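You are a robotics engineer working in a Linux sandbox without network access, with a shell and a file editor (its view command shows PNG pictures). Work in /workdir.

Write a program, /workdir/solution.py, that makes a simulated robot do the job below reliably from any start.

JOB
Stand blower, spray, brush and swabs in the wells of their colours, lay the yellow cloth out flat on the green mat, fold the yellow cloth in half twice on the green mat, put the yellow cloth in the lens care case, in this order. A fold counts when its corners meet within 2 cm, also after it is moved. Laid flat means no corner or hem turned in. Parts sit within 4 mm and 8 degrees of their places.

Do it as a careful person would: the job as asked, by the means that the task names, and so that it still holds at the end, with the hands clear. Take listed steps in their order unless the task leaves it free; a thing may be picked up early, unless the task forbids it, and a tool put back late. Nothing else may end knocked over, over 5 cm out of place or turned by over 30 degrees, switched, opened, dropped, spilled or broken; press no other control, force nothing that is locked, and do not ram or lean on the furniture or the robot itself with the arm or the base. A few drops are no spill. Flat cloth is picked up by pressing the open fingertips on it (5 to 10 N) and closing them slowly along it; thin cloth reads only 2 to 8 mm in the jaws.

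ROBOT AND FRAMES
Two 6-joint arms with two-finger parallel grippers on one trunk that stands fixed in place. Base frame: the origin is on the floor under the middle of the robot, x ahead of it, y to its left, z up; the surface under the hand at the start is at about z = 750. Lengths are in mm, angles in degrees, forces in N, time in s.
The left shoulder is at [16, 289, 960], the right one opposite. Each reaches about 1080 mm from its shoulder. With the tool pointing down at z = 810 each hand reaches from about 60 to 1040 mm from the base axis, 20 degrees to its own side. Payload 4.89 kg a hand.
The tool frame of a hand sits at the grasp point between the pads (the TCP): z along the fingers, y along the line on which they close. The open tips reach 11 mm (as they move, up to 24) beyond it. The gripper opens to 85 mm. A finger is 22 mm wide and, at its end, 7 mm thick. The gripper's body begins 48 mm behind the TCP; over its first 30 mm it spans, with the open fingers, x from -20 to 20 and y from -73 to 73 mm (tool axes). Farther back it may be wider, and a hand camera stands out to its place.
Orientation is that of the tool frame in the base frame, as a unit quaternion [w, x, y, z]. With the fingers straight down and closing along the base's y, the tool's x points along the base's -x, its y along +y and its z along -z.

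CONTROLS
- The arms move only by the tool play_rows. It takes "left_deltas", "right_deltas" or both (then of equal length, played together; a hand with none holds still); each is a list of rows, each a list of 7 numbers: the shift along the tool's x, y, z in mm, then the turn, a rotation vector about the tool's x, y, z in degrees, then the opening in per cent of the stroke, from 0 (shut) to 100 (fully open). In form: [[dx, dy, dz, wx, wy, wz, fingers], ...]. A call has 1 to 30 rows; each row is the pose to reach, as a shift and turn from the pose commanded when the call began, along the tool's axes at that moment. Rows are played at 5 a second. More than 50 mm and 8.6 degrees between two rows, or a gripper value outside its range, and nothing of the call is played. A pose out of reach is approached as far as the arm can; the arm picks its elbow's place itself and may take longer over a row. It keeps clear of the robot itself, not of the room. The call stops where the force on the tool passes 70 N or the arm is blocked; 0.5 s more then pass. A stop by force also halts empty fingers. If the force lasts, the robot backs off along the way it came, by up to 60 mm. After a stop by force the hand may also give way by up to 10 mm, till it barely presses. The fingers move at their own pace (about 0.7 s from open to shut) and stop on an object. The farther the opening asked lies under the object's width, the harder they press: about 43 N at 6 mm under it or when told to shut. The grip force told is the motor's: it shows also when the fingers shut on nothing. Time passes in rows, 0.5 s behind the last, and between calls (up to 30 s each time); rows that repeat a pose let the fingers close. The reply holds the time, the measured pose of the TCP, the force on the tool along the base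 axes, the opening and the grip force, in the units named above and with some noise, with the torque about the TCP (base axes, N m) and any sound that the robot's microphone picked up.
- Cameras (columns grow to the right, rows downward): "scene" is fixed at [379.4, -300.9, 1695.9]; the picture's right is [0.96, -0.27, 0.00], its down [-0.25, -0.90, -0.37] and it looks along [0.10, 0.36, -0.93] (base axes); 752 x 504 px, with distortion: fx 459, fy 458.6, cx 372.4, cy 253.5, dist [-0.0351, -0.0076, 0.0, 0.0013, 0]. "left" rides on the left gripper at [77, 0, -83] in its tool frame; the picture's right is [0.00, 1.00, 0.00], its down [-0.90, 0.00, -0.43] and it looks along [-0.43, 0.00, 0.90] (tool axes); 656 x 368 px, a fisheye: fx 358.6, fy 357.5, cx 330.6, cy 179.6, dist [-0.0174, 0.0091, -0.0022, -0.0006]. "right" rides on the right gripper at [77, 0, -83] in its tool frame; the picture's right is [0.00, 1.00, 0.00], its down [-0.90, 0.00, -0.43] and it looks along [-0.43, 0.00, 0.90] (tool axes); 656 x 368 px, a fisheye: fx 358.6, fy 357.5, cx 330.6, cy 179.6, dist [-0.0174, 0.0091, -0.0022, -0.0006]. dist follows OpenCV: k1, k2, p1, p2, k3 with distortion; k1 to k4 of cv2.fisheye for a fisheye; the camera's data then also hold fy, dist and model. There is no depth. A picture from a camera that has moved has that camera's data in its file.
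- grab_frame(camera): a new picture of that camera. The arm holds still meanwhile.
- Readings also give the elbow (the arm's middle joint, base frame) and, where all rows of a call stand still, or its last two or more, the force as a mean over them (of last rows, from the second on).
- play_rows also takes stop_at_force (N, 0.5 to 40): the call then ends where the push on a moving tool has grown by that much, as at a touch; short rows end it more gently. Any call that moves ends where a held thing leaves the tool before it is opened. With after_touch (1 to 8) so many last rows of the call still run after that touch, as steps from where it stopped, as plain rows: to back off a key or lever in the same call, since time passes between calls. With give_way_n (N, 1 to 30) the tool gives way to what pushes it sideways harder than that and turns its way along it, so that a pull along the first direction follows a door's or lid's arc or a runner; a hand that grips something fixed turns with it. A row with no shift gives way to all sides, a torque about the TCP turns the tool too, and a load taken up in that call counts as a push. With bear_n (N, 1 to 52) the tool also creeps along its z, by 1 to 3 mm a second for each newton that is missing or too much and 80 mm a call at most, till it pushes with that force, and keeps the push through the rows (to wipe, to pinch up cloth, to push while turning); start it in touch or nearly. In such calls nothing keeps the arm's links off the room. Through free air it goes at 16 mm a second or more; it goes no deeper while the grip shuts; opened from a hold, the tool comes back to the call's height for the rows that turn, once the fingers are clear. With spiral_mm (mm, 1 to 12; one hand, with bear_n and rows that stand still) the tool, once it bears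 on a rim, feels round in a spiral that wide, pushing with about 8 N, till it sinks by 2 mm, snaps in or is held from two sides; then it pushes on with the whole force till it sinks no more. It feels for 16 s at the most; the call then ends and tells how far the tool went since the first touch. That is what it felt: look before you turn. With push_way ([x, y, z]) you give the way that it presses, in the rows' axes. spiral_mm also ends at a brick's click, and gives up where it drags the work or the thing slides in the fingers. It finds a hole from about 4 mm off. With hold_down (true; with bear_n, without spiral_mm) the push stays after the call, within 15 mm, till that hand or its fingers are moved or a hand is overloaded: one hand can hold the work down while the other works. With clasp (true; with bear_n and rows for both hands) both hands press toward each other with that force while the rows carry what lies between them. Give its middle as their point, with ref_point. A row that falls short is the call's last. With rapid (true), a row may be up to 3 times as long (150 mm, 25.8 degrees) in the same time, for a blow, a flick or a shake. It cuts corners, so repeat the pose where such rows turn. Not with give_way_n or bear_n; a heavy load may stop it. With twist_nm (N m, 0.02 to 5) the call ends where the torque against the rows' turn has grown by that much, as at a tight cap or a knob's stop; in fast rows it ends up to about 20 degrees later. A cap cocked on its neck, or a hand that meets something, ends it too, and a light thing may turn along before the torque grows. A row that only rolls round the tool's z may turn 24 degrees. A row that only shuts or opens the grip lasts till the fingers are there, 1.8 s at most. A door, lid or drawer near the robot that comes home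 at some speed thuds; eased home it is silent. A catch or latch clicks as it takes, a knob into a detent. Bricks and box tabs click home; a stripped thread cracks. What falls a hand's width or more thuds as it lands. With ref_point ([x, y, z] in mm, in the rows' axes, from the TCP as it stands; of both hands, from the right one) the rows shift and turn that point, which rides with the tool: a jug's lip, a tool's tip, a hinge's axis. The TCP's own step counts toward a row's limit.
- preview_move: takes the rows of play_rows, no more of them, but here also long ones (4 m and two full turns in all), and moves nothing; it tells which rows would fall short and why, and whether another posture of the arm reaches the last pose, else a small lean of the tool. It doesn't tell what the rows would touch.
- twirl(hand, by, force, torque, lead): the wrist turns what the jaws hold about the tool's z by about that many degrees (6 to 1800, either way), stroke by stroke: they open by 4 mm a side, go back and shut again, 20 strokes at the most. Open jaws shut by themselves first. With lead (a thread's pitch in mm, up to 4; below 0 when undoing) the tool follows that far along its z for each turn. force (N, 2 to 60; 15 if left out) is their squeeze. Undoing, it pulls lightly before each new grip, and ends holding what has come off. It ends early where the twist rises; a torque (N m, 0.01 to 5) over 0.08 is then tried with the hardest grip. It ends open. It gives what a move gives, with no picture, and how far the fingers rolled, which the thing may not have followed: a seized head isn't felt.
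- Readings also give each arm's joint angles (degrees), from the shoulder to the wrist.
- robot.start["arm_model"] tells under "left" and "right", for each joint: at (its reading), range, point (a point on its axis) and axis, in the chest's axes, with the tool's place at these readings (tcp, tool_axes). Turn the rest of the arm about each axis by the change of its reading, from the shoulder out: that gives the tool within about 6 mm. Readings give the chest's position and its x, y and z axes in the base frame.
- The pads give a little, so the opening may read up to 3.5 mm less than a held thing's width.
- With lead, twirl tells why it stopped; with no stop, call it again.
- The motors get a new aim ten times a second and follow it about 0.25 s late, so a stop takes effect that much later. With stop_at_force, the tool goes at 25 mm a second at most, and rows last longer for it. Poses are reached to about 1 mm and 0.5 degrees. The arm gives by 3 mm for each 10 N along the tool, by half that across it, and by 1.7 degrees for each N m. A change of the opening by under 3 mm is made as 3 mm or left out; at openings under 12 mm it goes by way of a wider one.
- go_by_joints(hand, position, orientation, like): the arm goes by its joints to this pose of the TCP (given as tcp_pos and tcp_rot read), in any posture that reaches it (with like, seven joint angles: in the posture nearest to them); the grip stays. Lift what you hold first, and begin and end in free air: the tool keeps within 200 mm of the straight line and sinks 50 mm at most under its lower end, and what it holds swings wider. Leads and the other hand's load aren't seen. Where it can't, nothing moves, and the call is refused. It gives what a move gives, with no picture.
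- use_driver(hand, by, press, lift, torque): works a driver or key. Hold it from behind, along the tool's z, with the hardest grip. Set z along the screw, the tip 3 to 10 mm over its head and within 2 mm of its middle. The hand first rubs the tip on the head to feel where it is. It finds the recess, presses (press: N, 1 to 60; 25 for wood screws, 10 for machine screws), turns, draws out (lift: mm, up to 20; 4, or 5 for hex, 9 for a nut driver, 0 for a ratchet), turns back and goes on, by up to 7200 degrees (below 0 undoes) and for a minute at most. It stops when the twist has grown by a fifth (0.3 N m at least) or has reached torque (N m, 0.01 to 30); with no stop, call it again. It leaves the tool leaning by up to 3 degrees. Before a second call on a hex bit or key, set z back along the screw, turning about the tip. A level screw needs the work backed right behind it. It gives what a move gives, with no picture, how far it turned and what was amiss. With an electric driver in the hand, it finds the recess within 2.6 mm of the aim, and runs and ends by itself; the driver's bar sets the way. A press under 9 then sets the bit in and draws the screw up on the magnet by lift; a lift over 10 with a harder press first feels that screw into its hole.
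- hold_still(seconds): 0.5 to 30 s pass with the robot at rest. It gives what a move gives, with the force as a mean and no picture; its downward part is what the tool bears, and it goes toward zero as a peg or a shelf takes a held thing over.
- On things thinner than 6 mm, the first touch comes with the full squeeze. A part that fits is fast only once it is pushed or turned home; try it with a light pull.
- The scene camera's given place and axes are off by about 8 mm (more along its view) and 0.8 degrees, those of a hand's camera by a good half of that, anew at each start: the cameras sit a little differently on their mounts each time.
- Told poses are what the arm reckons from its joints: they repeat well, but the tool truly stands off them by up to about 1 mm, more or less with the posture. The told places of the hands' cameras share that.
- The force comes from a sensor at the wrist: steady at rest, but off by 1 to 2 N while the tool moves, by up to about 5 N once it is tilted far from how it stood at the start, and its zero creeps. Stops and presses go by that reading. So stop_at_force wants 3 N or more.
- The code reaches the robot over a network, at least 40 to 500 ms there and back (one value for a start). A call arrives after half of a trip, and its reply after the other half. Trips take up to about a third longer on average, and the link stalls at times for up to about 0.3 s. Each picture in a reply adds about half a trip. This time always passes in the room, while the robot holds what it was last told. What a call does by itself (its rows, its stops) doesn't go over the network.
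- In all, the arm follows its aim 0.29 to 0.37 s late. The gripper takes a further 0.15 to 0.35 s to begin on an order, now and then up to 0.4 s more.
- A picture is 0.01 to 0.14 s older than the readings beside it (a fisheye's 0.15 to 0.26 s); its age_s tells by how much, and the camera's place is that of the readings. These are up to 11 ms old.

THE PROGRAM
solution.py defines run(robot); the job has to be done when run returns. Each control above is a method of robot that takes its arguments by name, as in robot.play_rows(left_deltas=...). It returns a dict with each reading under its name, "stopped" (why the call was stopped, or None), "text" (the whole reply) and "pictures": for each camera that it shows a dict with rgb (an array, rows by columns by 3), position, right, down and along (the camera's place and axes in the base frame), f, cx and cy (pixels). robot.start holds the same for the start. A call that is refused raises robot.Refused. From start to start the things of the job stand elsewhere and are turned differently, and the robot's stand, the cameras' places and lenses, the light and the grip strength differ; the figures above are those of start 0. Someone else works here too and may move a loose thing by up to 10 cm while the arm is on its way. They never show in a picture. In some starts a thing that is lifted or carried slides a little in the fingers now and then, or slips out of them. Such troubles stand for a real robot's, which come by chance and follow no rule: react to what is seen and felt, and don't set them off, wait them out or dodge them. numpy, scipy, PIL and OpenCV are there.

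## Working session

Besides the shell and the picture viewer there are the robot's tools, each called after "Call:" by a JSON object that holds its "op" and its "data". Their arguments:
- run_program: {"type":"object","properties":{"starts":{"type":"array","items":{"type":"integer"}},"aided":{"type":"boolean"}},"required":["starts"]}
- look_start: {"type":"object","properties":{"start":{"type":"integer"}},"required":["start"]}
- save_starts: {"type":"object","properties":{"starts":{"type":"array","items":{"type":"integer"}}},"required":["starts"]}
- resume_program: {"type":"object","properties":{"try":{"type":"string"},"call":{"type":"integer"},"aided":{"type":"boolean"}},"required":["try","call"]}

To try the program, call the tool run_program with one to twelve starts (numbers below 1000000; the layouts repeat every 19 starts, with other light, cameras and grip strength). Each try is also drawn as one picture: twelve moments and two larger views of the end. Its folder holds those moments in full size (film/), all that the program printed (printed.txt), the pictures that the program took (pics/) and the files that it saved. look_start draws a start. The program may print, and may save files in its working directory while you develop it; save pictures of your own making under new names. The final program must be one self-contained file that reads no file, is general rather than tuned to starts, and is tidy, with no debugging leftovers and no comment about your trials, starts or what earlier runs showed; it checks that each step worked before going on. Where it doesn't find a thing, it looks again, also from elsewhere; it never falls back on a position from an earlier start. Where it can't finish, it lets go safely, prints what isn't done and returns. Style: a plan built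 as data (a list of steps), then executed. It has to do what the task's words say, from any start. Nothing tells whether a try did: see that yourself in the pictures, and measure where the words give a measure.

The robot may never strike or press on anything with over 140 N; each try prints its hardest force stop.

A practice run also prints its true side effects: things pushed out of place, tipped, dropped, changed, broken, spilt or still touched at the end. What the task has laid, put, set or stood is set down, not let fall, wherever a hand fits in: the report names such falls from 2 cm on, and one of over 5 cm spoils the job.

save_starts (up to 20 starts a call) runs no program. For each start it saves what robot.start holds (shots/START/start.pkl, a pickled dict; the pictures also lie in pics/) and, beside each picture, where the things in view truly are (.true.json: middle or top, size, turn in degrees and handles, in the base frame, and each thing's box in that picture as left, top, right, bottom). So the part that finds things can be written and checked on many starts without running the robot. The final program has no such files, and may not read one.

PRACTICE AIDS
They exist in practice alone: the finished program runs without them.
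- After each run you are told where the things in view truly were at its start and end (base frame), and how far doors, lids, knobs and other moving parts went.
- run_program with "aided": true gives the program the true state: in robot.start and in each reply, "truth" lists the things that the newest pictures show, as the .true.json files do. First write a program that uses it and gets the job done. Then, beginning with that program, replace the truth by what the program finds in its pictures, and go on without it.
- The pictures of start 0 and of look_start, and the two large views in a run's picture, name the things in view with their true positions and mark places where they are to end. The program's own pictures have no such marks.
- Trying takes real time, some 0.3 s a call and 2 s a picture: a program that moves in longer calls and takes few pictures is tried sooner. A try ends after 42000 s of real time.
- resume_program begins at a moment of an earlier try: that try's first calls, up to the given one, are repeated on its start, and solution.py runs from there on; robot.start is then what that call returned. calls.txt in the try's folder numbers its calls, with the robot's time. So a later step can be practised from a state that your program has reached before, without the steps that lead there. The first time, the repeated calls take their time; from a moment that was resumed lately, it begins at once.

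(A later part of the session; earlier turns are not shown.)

Call:
{"op": "run_program", "data": {"aided": true, "starts": [76,77,78,80,81,84,86,88,90,91,92,93]}}

```text
start 76: the program ran to its end; ended at 484 s after 204 calls; force stops 1, the hardest at 82 N; side effects: none; picture: runs/018_start76/film.png
truly, at the start (base frame, mm): lens care case middle [581.0, 244.0, 766.0], turned -1.0 degrees; orange air blower middle [425.0, -238.0, 799.0], turned 104.0 degrees; blue spray bottle middle [510.0, -295.0, 791.0], turned 121.0 degrees; green lens brush middle [509.0, -173.0, 794.0], turned -173.0 degrees; purple swab tube middle [445.0, -330.0, 787.0], turned 134.0 degrees; yellow cloth middle [618.0, -223.0, 764.0], its own corners [[629.0, -134.0, 751.0], [566.0, -193.0, 751.0], [543.0, -328.0, 751.0], [720.0, -211.0, 751.0]], 39% lying open; green mat top [544.0, 60.0, 752.0], turned -90.0 degrees; lens care case top [580.0, 206.0, 757.0], turned -1.0 degrees; lens cap middle [783.0, -383.0, 822.0], turned -78.0 degrees; focus ring middle [792.0, -381.0, 822.0], turned to 20.0 degrees (shut 0.0, open 120.0); tilt foot middle [826.0, -306.0, 857.0], turned -78.0 degrees; rubber foot middle [880.0, -395.0, 868.0], turned -78.0 degrees; projector middle [917.0, -270.0, 810.0], turned -78.0 degrees; red video plug middle [568.0, -653.0, 756.0], turned 0.0 degrees; red video plug middle [526.0, -653.0, 756.0], turned 0.0 degrees; console power button middle [824.0, 107.0, 788.0], slid to -0.0 (shut 0.0, open 2.0)
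truly, at the end (base frame, mm): lens care case middle [580.0, 352.0, 765.0], turned -1.0 degrees; orange air blower middle [425.0, -238.0, 799.0], turned 104.0 degrees; blue spray bottle middle [510.0, -295.0, 791.0], turned 121.0 degrees; green lens brush middle [509.0, -173.0, 794.0], turned -173.0 degrees; purple swab tube middle [445.0, -330.0, 787.0], turned 134.0 degrees; yellow cloth middle [539.0, 84.0, 761.0], its own corners [[473.0, 139.0, 753.0], [491.0, 140.0, 760.0], [487.0, 119.0, 768.0], [482.0, 129.0, 753.0]], 28% lying open; green mat top [544.0, 60.0, 752.0], turned -90.0 degrees; lens care case top [579.0, 314.0, 756.0], turned -1.0 degrees; white power plug middle [441.0, -653.0, 755.0], turned 0.0 degrees; console power button middle [824.0, 107.0, 788.0], slid to -0.0 (shut 0.0, open 2.0); white power plug middle [483.0, -653.0, 755.0], turned 0.0 degrees; red video plug middle [526.0, -653.0, 756.0], turned 0.0 degrees; red video plug middle [568.0, -653.0, 756.0], turned 0.0 degrees; white power lead middle [462.0, -781.0, 753.0]; red video lead middle [547.0, -781.0, 753.0]
truly, parts that move: focus ring turns from 0 (shut) to 120 (open) degrees: 20 at the start, 20 to 20 on the way, 20 at the end; console power button slides from 0 (shut) to 2 (open) mm: -0 at the start, -0 to -0 on the way, -0 at the end

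start 77: the program ran to its end; ended at 371 s after 177 calls; force stops 0; side effects: none; picture: runs/018_start77/film.png
truly, at the start (base frame, mm): lens care case middle [565.0, 178.0, 766.0], turned 69.0 degrees; orange air blower middle [445.0, -235.0, 799.0], turned 171.0 degrees; blue spray bottle middle [514.0, -248.0, 791.0], turned 105.0 degrees; green lens brush middle [437.0, -326.0, 794.0], turned -83.0 degrees; purple swab tube middle [509.0, -396.0, 787.0], turned -1.0 degrees; yellow cloth middle [639.0, -291.0, 763.0], its own corners [[627.0, -197.0, 751.0], [578.0, -267.0, 751.0], [566.0, -381.0, 751.0], [752.0, -284.0, 751.0]], 40% lying open; green mat top [544.0, 10.0, 752.0], turned -90.0 degrees; lens care case top [600.0, 164.0, 757.0], turned 69.0 degrees; console power button middle [824.0, 57.0, 788.0], slid to -0.0 (shut 0.0, open 2.0); lens cap middle [783.0, -433.0, 822.0], turned -78.0 degrees; focus ring middle [792.0, -431.0, 822.0], turned to 20.0 degrees (shut 0.0, open 120.0); tilt foot middle [826.0, -356.0, 857.0], turned -77.0 degrees; rubber foot middle [880.0, -445.0, 868.0], turned -78.0 degrees; rubber foot middle [831.0, -222.0, 868.0], turned -78.0 degrees; games console middle [958.0, 165.0, 777.0], turned -90.0 degrees; red video plug middle [568.0, -703.0, 756.0], turned 0.0 degrees
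truly, at the end (base frame, mm): lens care case middle [563.0, 307.0, 765.0], turned 69.0 degrees; orange air blower middle [445.0, -235.0, 799.0], turned 171.0 degrees; blue spray bottle middle [514.0, -248.0, 791.0], turned 105.0 degrees; green lens brush middle [437.0, -326.0, 794.0], turned -83.0 degrees; purple swab tube middle [509.0, -396.0, 787.0], turned -1.0 degrees; yellow cloth middle [529.0, 5.0, 754.0], its own corners [[656.0, -104.0, 753.0], [423.0, -123.0, 754.0], [412.0, 115.0, 762.0], [639.0, 119.0, 753.0]], 94% lying open; green mat top [544.0, 10.0, 752.0], turned -90.0 degrees; lens care case top [598.0, 293.0, 756.0], turned 69.0 degrees; rubber foot middle [831.0, -222.0, 868.0], turned -78.0 degrees
truly, parts that move: console power button slides from 0 (shut) to 2 (open) mm: -0 at the start, -0 to -0 on the way, -0 at the end; focus ring turns from 0 (shut) to 120 (open) degrees: 20 at the start, 20 to 20 on the way, 20 at the end
exception

start 78: the program ran to its end; ended at 522 s after 247 calls; force stops 0; side effects: none; picture: runs/018_start78/film.png
truly, at the start (base frame, mm): lens care case middle [632.0, 308.0, 765.0], turned 0.0 degrees; orange air blower middle [570.0, -324.0, 799.0], turned -5.0 degrees; blue spray bottle middle [489.0, -293.0, 791.0], turned -83.0 degrees; green lens brush middle [546.0, -163.0, 794.0], turned 32.0 degrees; purple swab tube middle [628.0, -374.0, 787.0], turned 69.0 degrees; yellow cloth middle [674.0, -245.0, 764.0], its own corners [[681.0, -145.0, 751.0], [632.0, -225.0, 751.0], [621.0, -288.0, 782.0], [767.0, -212.0, 753.0]], 33% lying open; green mat top [594.0, 60.0, 752.0], turned -90.0 degrees; lens care case top [632.0, 270.0, 757.0], turned 0.0 degrees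; lens cap middle [833.0, -383.0, 822.0], turned -78.0 degrees; focus ring middle [842.0, -381.0, 822.0], turned to 20.0 degrees (shut 0.0, open 120.0); tilt foot middle [876.0, -306.0, 857.0], turned -78.0 degrees; console power button middle [874.0, 107.0, 788.0], slid to -0.0 (shut 0.0, open 2.0); rubber foot middle [930.0, -395.0, 868.0], turned -78.0 degrees; red video plug middle [618.0, -653.0, 756.0], turned 0.0 degrees; red video plug middle [576.0, -653.0, 756.0], turned 0.0 degrees; white power plug middle [533.0, -653.0, 755.0], turned 0.0 degrees
truly, at the end (base frame, mm): lens care case middle [632.0, 352.0, 765.0], turned 0.0 degrees; orange air blower middle [570.0, -324.0, 799.0], turned -5.0 degrees; blue spray bottle middle [489.0, -293.0, 791.0], turned -83.0 degrees; green lens brush middle [546.0, -163.0, 794.0], turned 32.0 degrees; purple swab tube middle [628.0, -374.0, 787.0], turned 69.0 degrees; yellow cloth middle [608.0, 29.0, 768.0], its own corners [[562.0, 40.0, 753.0], [570.0, 67.0, 753.0], [556.0, 102.0, 766.0], [580.0, 73.0, 780.0]], 22% lying open; green mat top [594.0, 60.0, 752.0], turned -90.0 degrees; lens care case top [633.0, 314.0, 756.0], turned 0.0 degrees; console power button middle [874.0, 107.0, 788.0], slid to -0.0 (shut 0.0, open 2.0); white power plug middle [491.0, -653.0, 755.0], turned 0.0 degrees; white power plug middle [533.0, -653.0, 755.0], turned 0.0 degrees; rubber foot middle [881.0, -172.0, 868.0], turned -78.0 degrees; red video plug middle [576.0, -653.0, 756.0], turned 0.0 degrees; red video plug middle [618.0, -653.0, 756.0], turned 0.0 degrees; dust filter middle [965.0, -125.0, 817.0], turned -78.0 degrees; white power lead middle [512.0, -781.0, 753.0]
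truly, parts that move: focus ring turns from 0 (shut) to 120 (open) degrees: 20 at the start, 20 to 20 on the way, 20 at the end; console power button slides from 0 (shut) to 2 (open) mm: -0 at the start, -0 to -0 on the way, -0 at the end

start 80: the program ran to its end; ended at 413 s after 193 calls; force stops 0; side effects: none; picture: runs/018_start80/film.png
truly, at the start (base frame, mm): lens care case middle [523.0, 428.0, 764.0], turned 93.0 degrees; orange air blower middle [439.0, -151.0, 799.0], turned -53.0 degrees; blue spray bottle middle [507.0, -338.0, 791.0], turned -77.0 degrees; green lens brush middle [398.0, -89.0, 794.0], turned 117.0 degrees; purple swab tube middle [481.0, -261.0, 787.0], turned 85.0 degrees; yellow cloth middle [589.0, -212.0, 765.0], its own corners [[587.0, -122.0, 751.0], [534.0, -188.0, 751.0], [537.0, -277.0, 759.0], [685.0, -175.0, 753.0]], 35% lying open; green mat top [494.0, 110.0, 752.0], turned -90.0 degrees; lens care case top [560.0, 430.0, 755.0], turned 93.0 degrees; tilt foot middle [776.0, -256.0, 857.0], turned -78.0 degrees; lens cap middle [733.0, -333.0, 822.0], turned -78.0 degrees; focus ring middle [742.0, -331.0, 822.0], turned to 20.0 degrees (shut 0.0, open 120.0); console power button middle [774.0, 157.0, 788.0], slid to -0.0 (shut 0.0, open 2.0); rubber foot middle [781.0, -122.0, 868.0], turned -78.0 degrees; rubber foot middle [830.0, -345.0, 868.0], turned -78.0 degrees; projector middle [867.0, -220.0, 810.0], turned -78.0 degrees; games console middle [908.0, 265.0, 777.0], turned -90.0 degrees
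truly, at the end (base frame, mm): lens care case middle [523.0, 428.0, 764.0], turned 93.0 degrees; orange air blower middle [439.0, -151.0, 799.0], turned -53.0 degrees; blue spray bottle middle [507.0, -338.0, 791.0], turned -77.0 degrees; green lens brush middle [398.0, -89.0, 794.0], turned 117.0 degrees; purple swab tube middle [481.0, -261.0, 787.0], turned 85.0 degrees; yellow cloth middle [500.0, 112.0, 757.0], its own corners [[479.0, 253.0, 761.0], [439.0, 222.0, 753.0], [452.0, -23.0, 758.0], [426.0, 15.0, 761.0]], 51% lying open; green mat top [494.0, 110.0, 752.0], turned -90.0 degrees; lens care case top [560.0, 430.0, 755.0], turned 93.0 degrees
truly, parts that move: focus ring turns from 0 (shut) to 120 (open) degrees: 20 at the start, 20 to 20 on the way, 20 at the end; console power button slides from 0 (shut) to 2 (open) mm: -0 at the start, -0 to -0 on the way, -0 at the end
exception

start 81: the program ran to its end; ended at 301 s after 142 calls; force stops 0; side effects: none; picture: runs/018_start81/film.png
truly, at the start (base frame, mm): lens care case middle [655.0, 334.0, 765.0], turned 18.0 degrees; orange air blower middle [534.0, -201.0, 799.0], turned 83.0 degrees; blue spray bottle middle [614.0, -150.0, 791.0], turned 131.0 degrees; green lens brush middle [590.0, -218.0, 794.0], turned -27.0 degrees; purple swab tube middle [609.0, -388.0, 787.0], turned -173.0 degrees; yellow cloth middle [719.0, -285.0, 763.0], its own corners [[709.0, -178.0, 751.0], [659.0, -261.0, 751.0], [654.0, -389.0, 759.0], [792.0, -293.0, 751.0]], 38% lying open; green mat top [644.0, 60.0, 752.0], turned -90.0 degrees; lens care case top [667.0, 298.0, 756.0], turned 18.0 degrees; lens cap middle [883.0, -383.0, 822.0], turned -78.0 degrees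; focus ring middle [892.0, -381.0, 822.0], turned to 20.0 degrees (shut 0.0, open 120.0); console power button middle [924.0, 107.0, 788.0], slid to -0.0 (shut 0.0, open 2.0); tilt foot middle [926.0, -306.0, 857.0], turned -78.0 degrees; white power plug middle [583.0, -653.0, 755.0], turned 0.0 degrees; red video plug middle [626.0, -653.0, 756.0], turned 0.0 degrees; white power plug middle [541.0, -653.0, 755.0], turned 0.0 degrees; red video plug middle [668.0, -653.0, 756.0], turned 0.0 degrees
truly, at the end (base frame, mm): lens care case middle [654.0, 372.0, 765.0], turned 19.0 degrees; orange air blower middle [534.0, -201.0, 799.0], turned 83.0 degrees; blue spray bottle middle [614.0, -150.0, 791.0], turned 131.0 degrees; green lens brush middle [590.0, -218.0, 794.0], turned -27.0 degrees; purple swab tube middle [609.0, -388.0, 787.0], turned -173.0 degrees; yellow cloth middle [638.0, 50.0, 754.0], its own corners [[526.0, -81.0, 757.0], [515.0, 158.0, 764.0], [753.0, 179.0, 762.0], [758.0, -56.0, 770.0]], 96% lying open; green mat top [644.0, 60.0, 752.0], turned -90.0 degrees; lens care case top [666.0, 337.0, 756.0], turned 19.0 degrees; rubber foot middle [931.0, -172.0, 868.0], turned -78.0 degrees
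truly, parts that move: focus ring turns from 0 (shut) to 120 (open) degrees: 20 at the start, 20 to 20 on the way, 20 at the end; console power button slides from 0 (shut) to 2 (open) mm: -0 at the start, -0 to -0 on the way, -0 at the end; brown spares box lid flap turns from 90 (shut) to 0 (open) degrees: 0 at the start, 0 to 0 on the way, 0 at the end
exception

start 84: the program ran to its end; ended at 440 s after 196 calls; force stops 0; side effects: none; picture: runs/018_start84/film.png
truly, at the start (base frame, mm): lens care case middle [535.0, 241.0, 766.0], turned 98.0 degrees; orange air blower middle [434.0, -193.0, 799.0], turned -11.0 degrees; blue spray bottle middle [387.0, -275.0, 791.0], turned -33.0 degrees; green lens brush middle [414.0, -354.0, 794.0], turned 131.0 degrees; purple swab tube middle [521.0, -438.0, 787.0], turned 177.0 degrees; yellow cloth middle [576.0, -239.0, 766.0], its own corners [[583.0, -146.0, 751.0], [531.0, -217.0, 751.0], [508.0, -351.0, 751.0], [670.0, -214.0, 754.0]], 37% lying open; green mat top [494.0, 60.0, 752.0], turned -90.0 degrees; lens care case top [572.0, 246.0, 757.0], turned 98.0 degrees; lens cap middle [733.0, -383.0, 822.0], turned -78.0 degrees; focus ring middle [742.0, -381.0, 822.0], turned to 20.0 degrees (shut 0.0, open 120.0); tilt foot middle [776.0, -306.0, 857.0], turned -78.0 degrees; rubber foot middle [830.0, -395.0, 868.0], turned -78.0 degrees; console power button middle [774.0, 107.0, 788.0], slid to -0.0 (shut 0.0, open 2.0); rubber foot middle [781.0, -172.0, 868.0], turned -78.0 degrees; red video plug middle [518.0, -653.0, 756.0], turned 0.0 degrees; red video plug middle [476.0, -653.0, 756.0], turned 0.0 degrees
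truly, at the end (base frame, mm): lens care case middle [535.0, 335.0, 765.0], turned 98.0 degrees; orange air blower middle [434.0, -193.0, 799.0], turned -11.0 degrees; blue spray bottle middle [387.0, -275.0, 791.0], turned -33.0 degrees; green lens brush middle [414.0, -354.0, 794.0], turned 131.0 degrees; purple swab tube middle [521.0, -438.0, 787.0], turned 177.0 degrees; yellow cloth middle [538.0, 35.0, 767.0], its own corners [[575.0, 115.0, 756.0], [486.0, 58.0, 753.0], [457.0, 84.0, 757.0], [527.0, 37.0, 753.0]], 26% lying open; green mat top [494.0, 60.0, 752.0], turned -90.0 degrees; lens care case top [572.0, 340.0, 756.0], turned 98.0 degrees; console power button middle [774.0, 107.0, 788.0], slid to -0.0 (shut 0.0, open 2.0); white power plug middle [391.0, -653.0, 755.0], turned 0.0 degrees; white power plug middle [433.0, -653.0, 755.0], turned 0.0 degrees; red video plug middle [476.0, -653.0, 756.0], turned 0.0 degrees; rubber foot middle [781.0, -172.0, 868.0], turned -78.0 degrees; red video plug middle [518.0, -653.0, 756.0], turned 0.0 degrees; dust filter middle [865.0, -125.0, 817.0], turned -78.0 degrees; white power lead middle [412.0, -781.0, 753.0]
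truly, parts that move: focus ring turns from 0 (shut) to 120 (open) degrees: 20 at the start, 20 to 20 on the way, 20 at the end; console power button slides from 0 (shut) to 2 (open) mm: -0 at the start, -0 to -0 on the way, -0 at the end

start 86: the program ran to its end; ended at 560 s after 217 calls; force stops 0; side effects: none; picture: runs/018_start86/film.png
truly, at the start (base frame, mm): lens care case middle [677.0, 358.0, 764.0], turned -167.0 degrees; orange air blower middle [550.0, -219.0, 799.0], turned -122.0 degrees; blue spray bottle middle [656.0, -496.0, 791.0], turned -118.0 degrees; green lens brush middle [639.0, -185.0, 794.0], turned -177.0 degrees; purple swab tube middle [548.0, -328.0, 787.0], turned 178.0 degrees; yellow cloth middle [724.0, -309.0, 765.0], its own corners [[720.0, -208.0, 751.0], [664.0, -280.0, 751.0], [680.0, -420.0, 780.0], [819.0, -265.0, 754.0]], 38% lying open; green mat top [644.0, 10.0, 752.0], turned -90.0 degrees; lens care case top [668.0, 395.0, 755.0], turned -167.0 degrees; tilt foot middle [926.0, -356.0, 857.0], turned -78.0 degrees; lens cap middle [883.0, -433.0, 822.0], turned -78.0 degrees; focus ring middle [892.0, -431.0, 822.0], turned to 20.0 degrees (shut 0.0, open 120.0); rubber foot middle [931.0, -222.0, 868.0], turned -78.0 degrees; rubber foot middle [980.0, -445.0, 868.0], turned -78.0 degrees; projector middle [1017.0, -320.0, 810.0], turned -78.0 degrees; dust filter middle [1015.0, -175.0, 817.0], turned -78.0 degrees
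truly, at the end (base frame, mm): lens care case middle [677.0, 358.0, 764.0], turned -167.0 degrees; orange air blower middle [550.0, -219.0, 799.0], turned -122.0 degrees; blue spray bottle middle [656.0, -496.0, 791.0], turned -118.0 degrees; green lens brush middle [639.0, -185.0, 794.0], turned -177.0 degrees; purple swab tube middle [548.0, -328.0, 787.0], turned 178.0 degrees; yellow cloth middle [657.0, -18.0, 763.0], its own corners [[595.0, 59.0, 758.0], [630.0, -113.0, 753.0], [613.0, 45.0, 753.0], [607.0, 20.0, 753.0]], 29% lying open; green mat top [644.0, 10.0, 752.0], turned -90.0 degrees; lens care case top [668.0, 395.0, 755.0], turned -167.0 degrees; white power plug middle [541.0, -703.0, 755.0], turned 0.0 degrees; white power plug middle [583.0, -703.0, 755.0], turned 0.0 degrees; dust filter middle [1015.0, -175.0, 817.0], turned -78.0 degrees; red video plug middle [626.0, -703.0, 756.0], turned 0.0 degrees; tilt foot middle [926.0, -356.0, 857.0], turned -78.0 degrees
truly, parts that move: focus ring turns from 0 (shut) to 120 (open) degrees: 20 at the start, 20 to 20 on the way, 20 at the end; brown spares box lid flap turns from 90 (shut) to 0 (open) degrees: 0 at the start, 0 to 0 on the way, 0 at the end; brown spares box right lid wing turns from 90 (shut) to 0 (open) degrees: 0 at the start, 0 to 0 on the way, 0 at the end; console power button slides from 0 (shut) to 2 (open) mm: -0 at the start, -0 to -0 on the way, -0 at the end

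start 88: the program ran to its end; ended at 563 s after 240 calls; force stops 0; side effects: none; picture: runs/018_start88/film.png
truly, at the start (base frame, mm): lens care case middle [568.0, 440.0, 764.0], turned 29.0 degrees; orange air blower middle [442.0, -82.0, 799.0], turned 28.0 degrees; blue spray bottle middle [467.0, -241.0, 791.0], turned 10.0 degrees; green lens brush middle [458.0, -306.0, 794.0], turned 118.0 degrees; purple swab tube middle [526.0, -274.0, 787.0], turned 155.0 degrees; yellow cloth middle [633.0, -184.0, 764.0], its own corners [[625.0, -79.0, 751.0], [574.0, -158.0, 751.0], [568.0, -264.0, 781.0], [713.0, -185.0, 751.0]], 34% lying open; green mat top [544.0, 110.0, 752.0], turned -90.0 degrees; lens care case top [587.0, 407.0, 755.0], turned 29.0 degrees; tilt foot middle [826.0, -256.0, 857.0], turned -78.0 degrees; lens cap middle [783.0, -333.0, 822.0], turned -78.0 degrees; rubber foot middle [831.0, -122.0, 868.0], turned -78.0 degrees; focus ring middle [792.0, -331.0, 822.0], turned to 20.0 degrees (shut 0.0, open 120.0); rubber foot middle [880.0, -345.0, 868.0], turned -78.0 degrees; projector middle [917.0, -220.0, 810.0], turned -78.0 degrees; dust filter middle [915.0, -75.0, 817.0], turned -78.0 degrees; console power button middle [824.0, 157.0, 788.0], slid to -0.0 (shut 0.0, open 2.0)
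truly, at the end (base frame, mm): lens care case middle [568.0, 440.0, 764.0], turned 29.0 degrees; orange air blower middle [441.0, -83.0, 799.0], turned 28.0 degrees; blue spray bottle middle [467.0, -241.0, 791.0], turned 10.0 degrees; green lens brush middle [458.0, -306.0, 794.0], turned 118.0 degrees; purple swab tube middle [526.0, -274.0, 787.0], turned 155.0 degrees; yellow cloth middle [536.0, 130.0, 762.0], its own corners [[477.0, 174.0, 753.0], [469.0, 173.0, 768.0], [462.0, 151.0, 762.0], [490.0, 181.0, 758.0]], 25% lying open; green mat top [544.0, 110.0, 752.0], turned -90.0 degrees; lens care case top [587.0, 407.0, 755.0], turned 29.0 degrees; white power plug middle [441.0, -603.0, 755.0], turned 0.0 degrees; white power plug middle [483.0, -603.0, 755.0], turned 0.0 degrees; console power button middle [824.0, 157.0, 788.0], slid to -0.0 (shut 0.0, open 2.0); red video plug middle [526.0, -603.0, 756.0], turned 0.0 degrees; red video plug middle [568.0, -603.0, 756.0], turned 0.0 degrees; white power lead middle [462.0, -731.0, 753.0]; red video lead middle [547.0, -731.0, 753.0]
truly, parts that move: focus ring turns from 0 (shut) to 120 (open) degrees: 20 at the start, 20 to 20 on the way, 20 at the end; console power button slides from 0 (shut) to 2 (open) mm: -0 at the start, -0 to -0 on the way, -0 at the end

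start 90: the program ran to its end; ended at 389 s after 189 calls; force stops 0; side effects: none; picture: runs/018_start90/film.png
truly, at the start (base frame, mm): lens care case middle [593.0, 179.0, 766.0], turned 41.0 degrees; orange air blower middle [369.0, -424.0, 799.0], turned -86.0 degrees; blue spray bottle middle [392.0, -312.0, 791.0], turned 153.0 degrees; green lens brush middle [392.0, -261.0, 794.0], turned -102.0 degrees; purple swab tube middle [485.0, -331.0, 787.0], turned 89.0 degrees; yellow cloth middle [565.0, -315.0, 765.0], its own corners [[552.0, -213.0, 751.0], [506.0, -296.0, 751.0], [501.0, -393.0, 788.0], [642.0, -314.0, 751.0]], 32% lying open; green mat top [494.0, 10.0, 752.0], turned -90.0 degrees; lens care case top [618.0, 151.0, 757.0], turned 41.0 degrees; console power button middle [774.0, 57.0, 788.0], slid to -0.0 (shut 0.0, open 2.0); lens cap middle [733.0, -433.0, 822.0], turned -78.0 degrees; focus ring middle [742.0, -431.0, 822.0], turned to 20.0 degrees (shut 0.0, open 120.0); tilt foot middle [776.0, -356.0, 857.0], turned -77.0 degrees; red video plug middle [476.0, -703.0, 756.0], turned 0.0 degrees; red video plug middle [518.0, -703.0, 756.0], turned 0.0 degrees; white power plug middle [433.0, -703.0, 755.0], turned 0.0 degrees; rubber foot middle [830.0, -445.0, 868.0], turned -78.0 degrees
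truly, at the end (base frame, mm): lens care case middle [594.0, 333.0, 765.0], turned 42.0 degrees; orange air blower middle [369.0, -424.0, 799.0], turned -86.0 degrees; blue spray bottle middle [392.0, -312.0, 791.0], turned 153.0 degrees; green lens brush middle [392.0, -261.0, 794.0], turned -102.0 degrees; purple swab tube middle [485.0, -331.0, 787.0], turned 89.0 degrees; yellow cloth middle [476.0, 3.0, 753.0], its own corners [[354.0, -107.0, 753.0], [598.0, -117.0, 753.0], [596.0, 128.0, 753.0], [374.0, 122.0, 753.0]], 100% lying open; green mat top [494.0, 10.0, 752.0], turned -90.0 degrees; lens care case top [619.0, 305.0, 756.0], turned 42.0 degrees
truly, parts that move: console power button slides from 0 (shut) to 2 (open) mm: -0 at the start, -0 to -0 on the way, -0 at the end; focus ring turns from 0 (shut) to 120 (open) degrees: 20 at the start, 20 to 20 on the way, 20 at the end
exception

start 91: the program ran to its end; ended at 459 s after 217 calls; force stops 0; side effects: none; picture: runs/018_start91/film.png
truly, at the start (base frame, mm): lens care case middle [516.0, 356.0, 764.0], turned 20.0 degrees; orange air blower middle [426.0, -242.0, 799.0], turned -129.0 degrees; blue spray bottle middle [417.0, -390.0, 791.0], turned 133.0 degrees; green lens brush middle [384.0, -331.0, 794.0], turned -175.0 degrees; purple swab tube middle [484.0, -167.0, 787.0], turned 22.0 degrees; yellow cloth middle [568.0, -329.0, 764.0], its own corners [[554.0, -231.0, 751.0], [510.0, -308.0, 751.0], [509.0, -442.0, 751.0], [653.0, -320.0, 751.0]], 39% lying open; green mat top [494.0, 10.0, 752.0], turned -90.0 degrees; lens care case top [529.0, 320.0, 755.0], turned 20.0 degrees; tilt foot middle [776.0, -356.0, 857.0], turned -77.0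 degrees; rubber foot middle [781.0, -222.0, 868.0], turned -78.0 degrees; lens cap middle [733.0, -433.0, 822.0], turned -78.0 degrees; focus ring middle [742.0, -431.0, 822.0], turned to 20.0 degrees (shut 0.0, open 120.0); console power button middle [774.0, 57.0, 788.0], slid to -0.0 (shut 0.0, open 2.0); projector middle [867.0, -320.0, 810.0], turned -78.0 degrees; dust filter middle [865.0, -175.0, 817.0], turned -78.0 degrees
truly, at the end (base frame, mm): lens care case middle [516.0, 356.0, 764.0], turned 20.0 degrees; orange air blower middle [426.0, -242.0, 799.0], turned -129.0 degrees; blue spray bottle middle [417.0, -390.0, 791.0], turned 133.0 degrees; green lens brush middle [384.0, -331.0, 794.0], turned -175.0 degrees; purple swab tube middle [399.0, -162.0, 765.0], turned 34.0 degrees; yellow cloth middle [491.0, 34.0, 763.0], its own corners [[441.0, 87.0, 756.0], [443.0, 97.0, 753.0], [436.0, 86.0, 764.0], [466.0, 83.0, 766.0]], 24% lying open; green mat top [494.0, 10.0, 752.0], turned -90.0 degrees; lens care case top [529.0, 320.0, 755.0], turned 20.0 degrees; console power button middle [774.0, 57.0, 788.0], slid to -0.0 (shut 0.0, open 2.0); white power plug middle [391.0, -703.0, 755.0], turned 0.0 degrees; white power plug middle [433.0, -703.0, 755.0], turned 0.0 degrees; red video plug middle [476.0, -703.0, 756.0], turned 0.0 degrees; red video plug middle [518.0, -703.0, 756.0], turned 0.0 degrees; white power lead middle [412.0, -831.0, 753.0]; rubber foot middle [781.0, -222.0, 868.0], turned -78.0 degrees; red video lead middle [497.0, -831.0, 753.0]
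truly, parts that move: focus ring turns from 0 (shut) to 120 (open) degrees: 20 at the start, 20 to 20 on the way, 20 at the end; console power button slides from 0 (shut) to 2 (open) mm: -0 at the start, -0 to -0 on the way, -0 at the end

start 92: the program ran to its end; ended at 308 s after 150 calls; force stops 0; side effects: none; picture: runs/018_start92/film.png
truly, at the start (base frame, mm): lens care case middle [718.0, 335.0, 764.0], turned -176.0 degrees; orange air blower middle [590.0, -203.0, 799.0], turned -51.0 degrees; blue spray bottle middle [669.0, -206.0, 791.0], turned -21.0 degrees; green lens brush middle [670.0, -489.0, 794.0], turned 11.0 degrees; purple swab tube middle [626.0, -326.0, 787.0], turned 119.0 degrees; yellow cloth middle [785.0, -330.0, 765.0], its own corners [[777.0, -229.0, 751.0], [725.0, -305.0, 751.0], [754.0, -456.0, 770.0], [852.0, -302.0, 751.0]], 38% lying open; green mat top [694.0, 10.0, 752.0], turned -90.0 degrees; lens care case top [715.0, 373.0, 755.0], turned -176.0 degrees
truly, at the end (base frame, mm): lens care case middle [718.0, 335.0, 764.0], turned -176.0 degrees; orange air blower middle [590.0, -203.0, 799.0], turned -51.0 degrees; blue spray bottle middle [672.0, -211.0, 791.0], turned -23.0 degrees; green lens brush middle [670.0, -489.0, 794.0], turned 11.0 degrees; purple swab tube middle [626.0, -326.0, 787.0], turned 119.0 degrees; yellow cloth middle [667.0, 45.0, 759.0], its own corners [[585.0, -26.0, 753.0], [636.0, 122.0, 753.0], [599.0, 100.0, 753.0], [599.0, 102.0, 773.0]], 36% lying open; green mat top [694.0, 10.0, 752.0], turned -90.0 degrees; lens care case top [715.0, 373.0, 755.0], turned -176.0 degrees
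truly, parts that move: brown spares box right lid wing turns from 90 (shut) to 0 (open) degrees: 0 at the start, 0 to 0 on the way, 0 at the end; brown spares box lid flap turns from 90 (shut) to 0 (open) degrees: 0 at the start, 0 to 0 on the way, 0 at the end; brown spares box lid turns from 90 (shut) to 0 (open) degrees: -0 at the start, -0 to -0 on the way, -0 at the end; focus ring turns from 0 (shut) to 120 (open) degrees: 20 at the start, 20 to 20 on the way, 20 at the end; console power button slides from 0 (shut) to 2 (open) mm: -0 at the start, -0 to -0 on the way, -0 at the end; brown spares box right back ear turns from 90 (shut) to 0 (open) degrees: 0 at the start, 0 to 0 on the way, 0 at the end
exception

start 93: the program ran to its end; ended at 561 s after 253 calls; force stops 0; side effects: none; picture: runs/018_start93/film.png
truly, at the start (base frame, mm): lens care case middle [797.0, 215.0, 765.0], turned 80.0 degrees; orange air blower middle [661.0, -475.0, 799.0], turned 91.0 degrees; blue spray bottle middle [587.0, -208.0, 791.0], turned -20.0 degrees; green lens brush middle [587.0, -262.0, 794.0], turned -132.0 degrees; purple swab tube middle [636.0, -199.0, 787.0], turned 93.0 degrees; yellow cloth middle [781.0, -315.0, 763.0], its own corners [[766.0, -223.0, 751.0], [715.0, -295.0, 751.0], [744.0, -444.0, 757.0], [883.0, -283.0, 751.0]], 43% lying open; green mat top [694.0, 10.0, 752.0], turned -90.0 degrees; lens care case top [834.0, 208.0, 757.0], turned 80.0 degrees; lens cap middle [933.0, -433.0, 822.0], turned -78.0 degrees; focus ring middle [942.0, -431.0, 822.0], turned to 20.0 degrees (shut 0.0, open 120.0); tilt foot middle [976.0, -356.0, 857.0], turned -78.0 degrees
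truly, at the end (base frame, mm): lens care case middle [805.0, 273.0, 765.0], turned 80.0 degrees; orange air blower middle [661.0, -475.0, 799.0], turned 91.0 degrees; blue spray bottle middle [587.0, -208.0, 791.0], turned -20.0 degrees; green lens brush middle [587.0, -262.0, 794.0], turned -132.0 degrees; purple swab tube middle [638.0, -196.0, 787.0], turned 93.0 degrees; yellow cloth middle [718.0, -2.0, 762.0], its own corners [[671.0, 57.0, 755.0], [656.0, 51.0, 768.0], [635.0, 23.0, 757.0], [687.0, 45.0, 767.0]], 26% lying open; green mat top [694.0, 10.0, 752.0], turned -90.0 degrees; lens care case top [842.0, 266.0, 756.0], turned 80.0 degrees; rubber foot middle [981.0, -222.0, 868.0], turned -78.0 degrees; white power plug middle [591.0, -703.0, 755.0], turned 0.0 degrees; dust filter middle [1065.0, -175.0, 817.0], turned -78.0 degrees; white power plug middle [633.0, -703.0, 755.0], turned 0.0 degrees
truly, parts that move: focus ring turns from 0 (shut) to 120 (open) degrees: 20 at the start, 20 to 20 on the way, 20 at the end; console power button slides from 0 (shut) to 2 (open) mm: -0 at the start, -0 to -0 on the way, -0 at the end; brown spares box right lid wing turns from 90 (shut) to 0 (open) degrees: 0 at the start, 0 to 0 on the way, 0 at the end; brown spares box lid turns from 90 (shut) to 0 (open) degrees: -0 at the start, -0 to -0 on the way, -0 at the end; brown spares box lid flap turns from 90 (shut) to 0 (open) degrees: 0 at the start, 0 to 0 on the way, 0 at the end
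```

```bash
cd /workdir; cat dev/e13.py; cat dev/devhooks.py; cat dev/lg.sh
```

```text
ROUNDS = 7
SC = {'a': (52., 44, (2.5, 4), 7, 0.), 'b': (40., 32, (3, 4), 7, 0.), 'c': (52., 44, (2.5, 4), 7, 5.), 'd': (40., 32, (3, 4), 7, 5.)}
PK = {'F': ('F2', 0, (56., 48, (3.5, 5.5), 6, 0.)), 'H': ('H2', 0, (52., 44, (3.5, 5.5), 6, 0.)), 'h': ('H2', 22, (52., 44, (3.5, 5.5), 6, 6.)),
      'I': ('H1', 22, (52., 44, (3.5, 5.5), 6, 0.)), 'C': ('C', 0, (60., 52, (3, 5), 6, 0.))}
TABLE = {76: (18, 1, 0, 0, 0, 'a', 45, 40, 'HF'), 77: (18, 0, 1, 0, 30, 'b', 45, 40, 'CH'), 78: (28, 1, 0, -4, 0, 'c', 45, 40, 'FI'), 80: (28, 0, 1, -4, 30, 'd', 45, 40, 'Ih'),
         81: (18, 1, 1, 0, 30, 'a', 58, 40, 'hC'), 84: (18, 0, 0, -4, 0, 'b', 32, 40, 'HI'), 86: (28, 1, 1, -4, 30, 'b', 58, 25, 'FC'), 88: (10, 0, 0, 0, 0, 'a', 32, 25, 'CF'),
         90: (10, 1, 1, -4, 0, 'd', 58, 40, 'IH'), 91: (18, 1, 0, 0, 30, 'c', 32, 40, 'hF'), 92: (28, 0, 1, 0, 0, 'b', 45, 40, 'HC'), 93: (18, 1, 0, -4, 30, 'a', 45, 40, 'Fh')}
def transport(b, key):
    rig = b.rig; kind, shift, sc = PK[key]; p = b.cloth; note('TRANSPORT', key)
    hand = 'left'; b.park('right')
    oc = ct('before'); sx, sy = np.sign(turned(oc[:, :2].mean(0) - p.middle, -p.angle))
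    ax, ay = unit(p.angle) * sx, unit(p.angle + 90) * sy
    out = {'F2': -ay, 'H2': ay, 'H1': ax, 'C': (ax + ay) / 2 ** .5}[kind]
    start = p.middle + {'F2': 0, 'H2': ax, 'H1': ay, 'C': 0}[kind] * shift
    edge = box_corner(p, sx, sy) - out * 4 if kind == 'C' else edge_along(p, start, out)
    yaw = rig.yaws(hand, edge, heading(out) + 90)[0]
    if not scoop(rig, hand, edge, -out, yaw, *sc): note('MISSED'); release(rig, [hand], 44); see_cloth(b, p.middle); return
    size = 174 if kind == 'C' else 123; hang = size - sc[1] + 5
    a = rig.aim[hand]
    rig.go(hand, tips_at(a, a.pos[:2] - out * 12, MAT_Z + 45), tips_at(a, a.pos[:2] - out * (hang - 10), MAT_Z + hang + 5), tips_at(a, a.pos[:2] - out * (hang - 10), MAT_Z + 170), step=15, hold=3)
    spy(rig, hand); oc = ct('hang'); note('GAPS hang', gaps(oc), rig.width(hand))
    lay_down(rig, [hand], out, b.on_mat(0, 0) + out * (size / 2 - sc[1]), hang, hang + 22, MAT_Z, 30, 36)
    p = see_cloth(b, b.on_mat(0, 0)); oc = ct('moved'); note('GAPS moved', key, gaps(oc))
    inspect(b, {'left': (oc[:, :2].mean(0), p.angle - 45)}, 'moved')
def run(robot):
    b = Bench(Spy(robot)); rig = b.rig
    air, two, hang, off, lean1, sc, side, lean2, pk = TABLE[START]
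    V.update(air=air, two=two, hang=hang, off=off, lean1=lean1, scoop=SC[sc], side=side, lean2=lean2); note('V', TABLE[START])
    try:
        survey(b); make_room(b); save_state(b, 'room')
        try: lay_flat(b); note('DONE flat')
        except Trouble as e:
            note('NOT FLAT', e); see_cloth(b, cloth_home(b))
            if not is_spread(b.cloth): return
        save_state(b, 'flat')
        globals().update(is_flat=lambda c: True, is_strip=lambda c: c.size[0] < 160 and c.size[1] > 220, is_packet=lambda c: c.size.max() < 170)
        fold_once(b); s = b.cloth; note('GAPS fold1', gaps(ct('fold1'))); save_state(b, 'strip')
        inspect(b, {h: (box_corner(s, -1, OUTWARD[h]), s.angle - 45 * OUTWARD[h]) for h in HANDS}, 'strip')
        fold_again(b); oc = ct('fold2'); note('GAPS fold2', gaps(oc)); save_state(b, 'packet')
        inspect(b, {'left': (oc[:, :2].mean(0), b.cloth.angle - 45)}, 'packet')
        for key in pk:
            if not is_packet(b.cloth): break
            transport(b, key)
    except Exception: note(traceback.format_exc()); print('exception')


# ---- dev hooks
import os, pickle, time, traceback
np.set_printoptions(precision=2, suppress=True, linewidth=250, legacy='1.25')
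T0 = time.time()
DEV = {'calls': 0, 't': 0, 'log': None, 'truth': None}
def note(*a):
    if DEV['log']: print(f"[{DEV['calls']} {DEV['t']:.1f}|{time.time()-T0:.0f}]", *[round(float(x), 2) if isinstance(x, (float, np.floating)) else x for x in a], file=DEV['log'], flush=True)
class Spy:
    def __init__(s, r): s.r = r; s.start = r.start; s.Refused = r.Refused; DEV['log'] = open('log.txt', 'w'); DEV['truth'] = r.start.get('truth')
    def __getattr__(s, n):
        def f(**k):
            rep = getattr(s.r, n)(**k); DEV['calls'] += 1; DEV['t'] = rep.get('time_s', DEV['t'])
            if 'truth' in rep: DEV['truth'] = rep['truth']
            return rep
        return f
_view = Rig.view
def _spyview(s, camera):
    v = _view(s, camera); note('view', camera)
    pickle.dump({'pic': dict(v.picture), 'mount': s.mounts.get(camera), 'gap': s.width(camera) if camera in HANDS else 85., 'aim': {h: tuple(s.aim[h]) for h in HANDS}, 'truth': DEV['truth']}, open(f"v{DEV['calls']:03d}_{camera}.pkl", 'wb'))
    return v
Rig.view = _spyview
def truth(name, top=False):
    for t in DEV['truth'] or []:
        if t['name'] == name and ('top' in t) == top: return t
def ct(tag=''):
    t = truth('yellow cloth')
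    if t is None: return None
    oc = np.array(t['own_corners']); note('TRUE', tag, oc.astype(int).tolist(), 'open', t['lies_open'], 'top', t['top_z'], 'sides', norm(oc - np.roll(oc, -1, 0)).round().tolist()); return oc
def save_state(b, tag):
    d = {k: v for k, v in b.__dict__.items() if k != 'rig'}
    d = {k: (('Spot', tuple(v)) if isinstance(v, Spot) else ('Cloth', tuple(v._replace(corners=[tuple(c) for c in v.corners]))) if isinstance(v, Cloth) else [i.name for i in v] if k == 'stood' else v) for k, v in d.items()}
    pickle.dump({'bench': d, 'mounts': b.rig.mounts, 'aim': {h: tuple(b.rig.aim[h]) for h in HANDS}, 'shoulder': b.rig.shoulder, 'readings': {k: v for k, v in b.rig.readings.items() if k != 'pictures'}}, open(f"state_{tag}.pkl", 'wb')); note('STATE', tag)
def load_state(robot, path):
    d = pickle.load(open(path, 'rb')); r = robot.start
    robot.start = {**d['readings'], **r}
    b = Bench(robot)
    for k, v in d['bench'].items():
        setattr(b, k, Spot(*v[1]) if isinstance(v, tuple) and v[0] == 'Spot' else Cloth(*v[1])._replace(corners=[Corner(*c) for c in v[1][1]]) if isinstance(v, tuple) and v[0] == 'Cloth' else [i for i in ITEMS if i.name in v] if k == 'stood' else v)
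    b.rig.mounts = d['mounts']; b.rig.aim = {h: Pose(*d['aim'][h]) for h in HANDS}
    return b
START = int(os.getcwd().split('start')[-1].split('_')[0]) if 'start' in os.getcwd() else -1
ROUNDS = 8
def note_cloth(c):
    oc = ct('seen')
    note('outline', 'area', c.area / CLOTH_SIDE**2, c.middle, c.size, c.angle, [(k.tip.astype(int).tolist(), int(k.angle), round(float(k.rise), 1), -1 if oc is None else int(norm(oc[:, :2] - k.tip).min())) for k in c.corners])
def spy(rig, h):
    aim = rig.aim[h]; rig.view(h); rig.aim[h] = aim
V = {}
def peek(b, tag):
    b.rig.view('scene'); return ct(tag)
def gaps(oc):
    return [int(round(norm(oc[i] - oc[j]))) for i, j in itertools.combinations(range(4), 2)]
def inspect(b, spots, tag, level=MAT_Z):
    """spots: hand -> (xy, yaw)"""
    rig = b.rig
    for h in HANDS:
        if h not in spots: b.park(h)
    for back, height in ((110, 150), (45, 170)):
        rig.move({h: rig.over(h, camera_over(xy, level + height, yaw, back), 850) for h, (xy, yaw) in spots.items()}, hold=2)
        for h in spots: rig.view(h); note('INSPECT', tag, h, xy_list(spots[h][0]))
def xy_list(p): return [round(float(x), 1) for x in p]
#!/bin/bash
# lg.sh RUN START [pattern]
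grep -v "move None" /workdir/runs/$1_start$2/log.txt | grep -v "\] view" | sed 's/the force on the tool changed by as much as was asked; the commanded pose now lies on the row.s line, as far along as the tool got/TOUCH/; s/array//g; s/np.float64//g; s/  */ /g' | grep -E "${3:-.}" | cut -c1-${4:-230}
```

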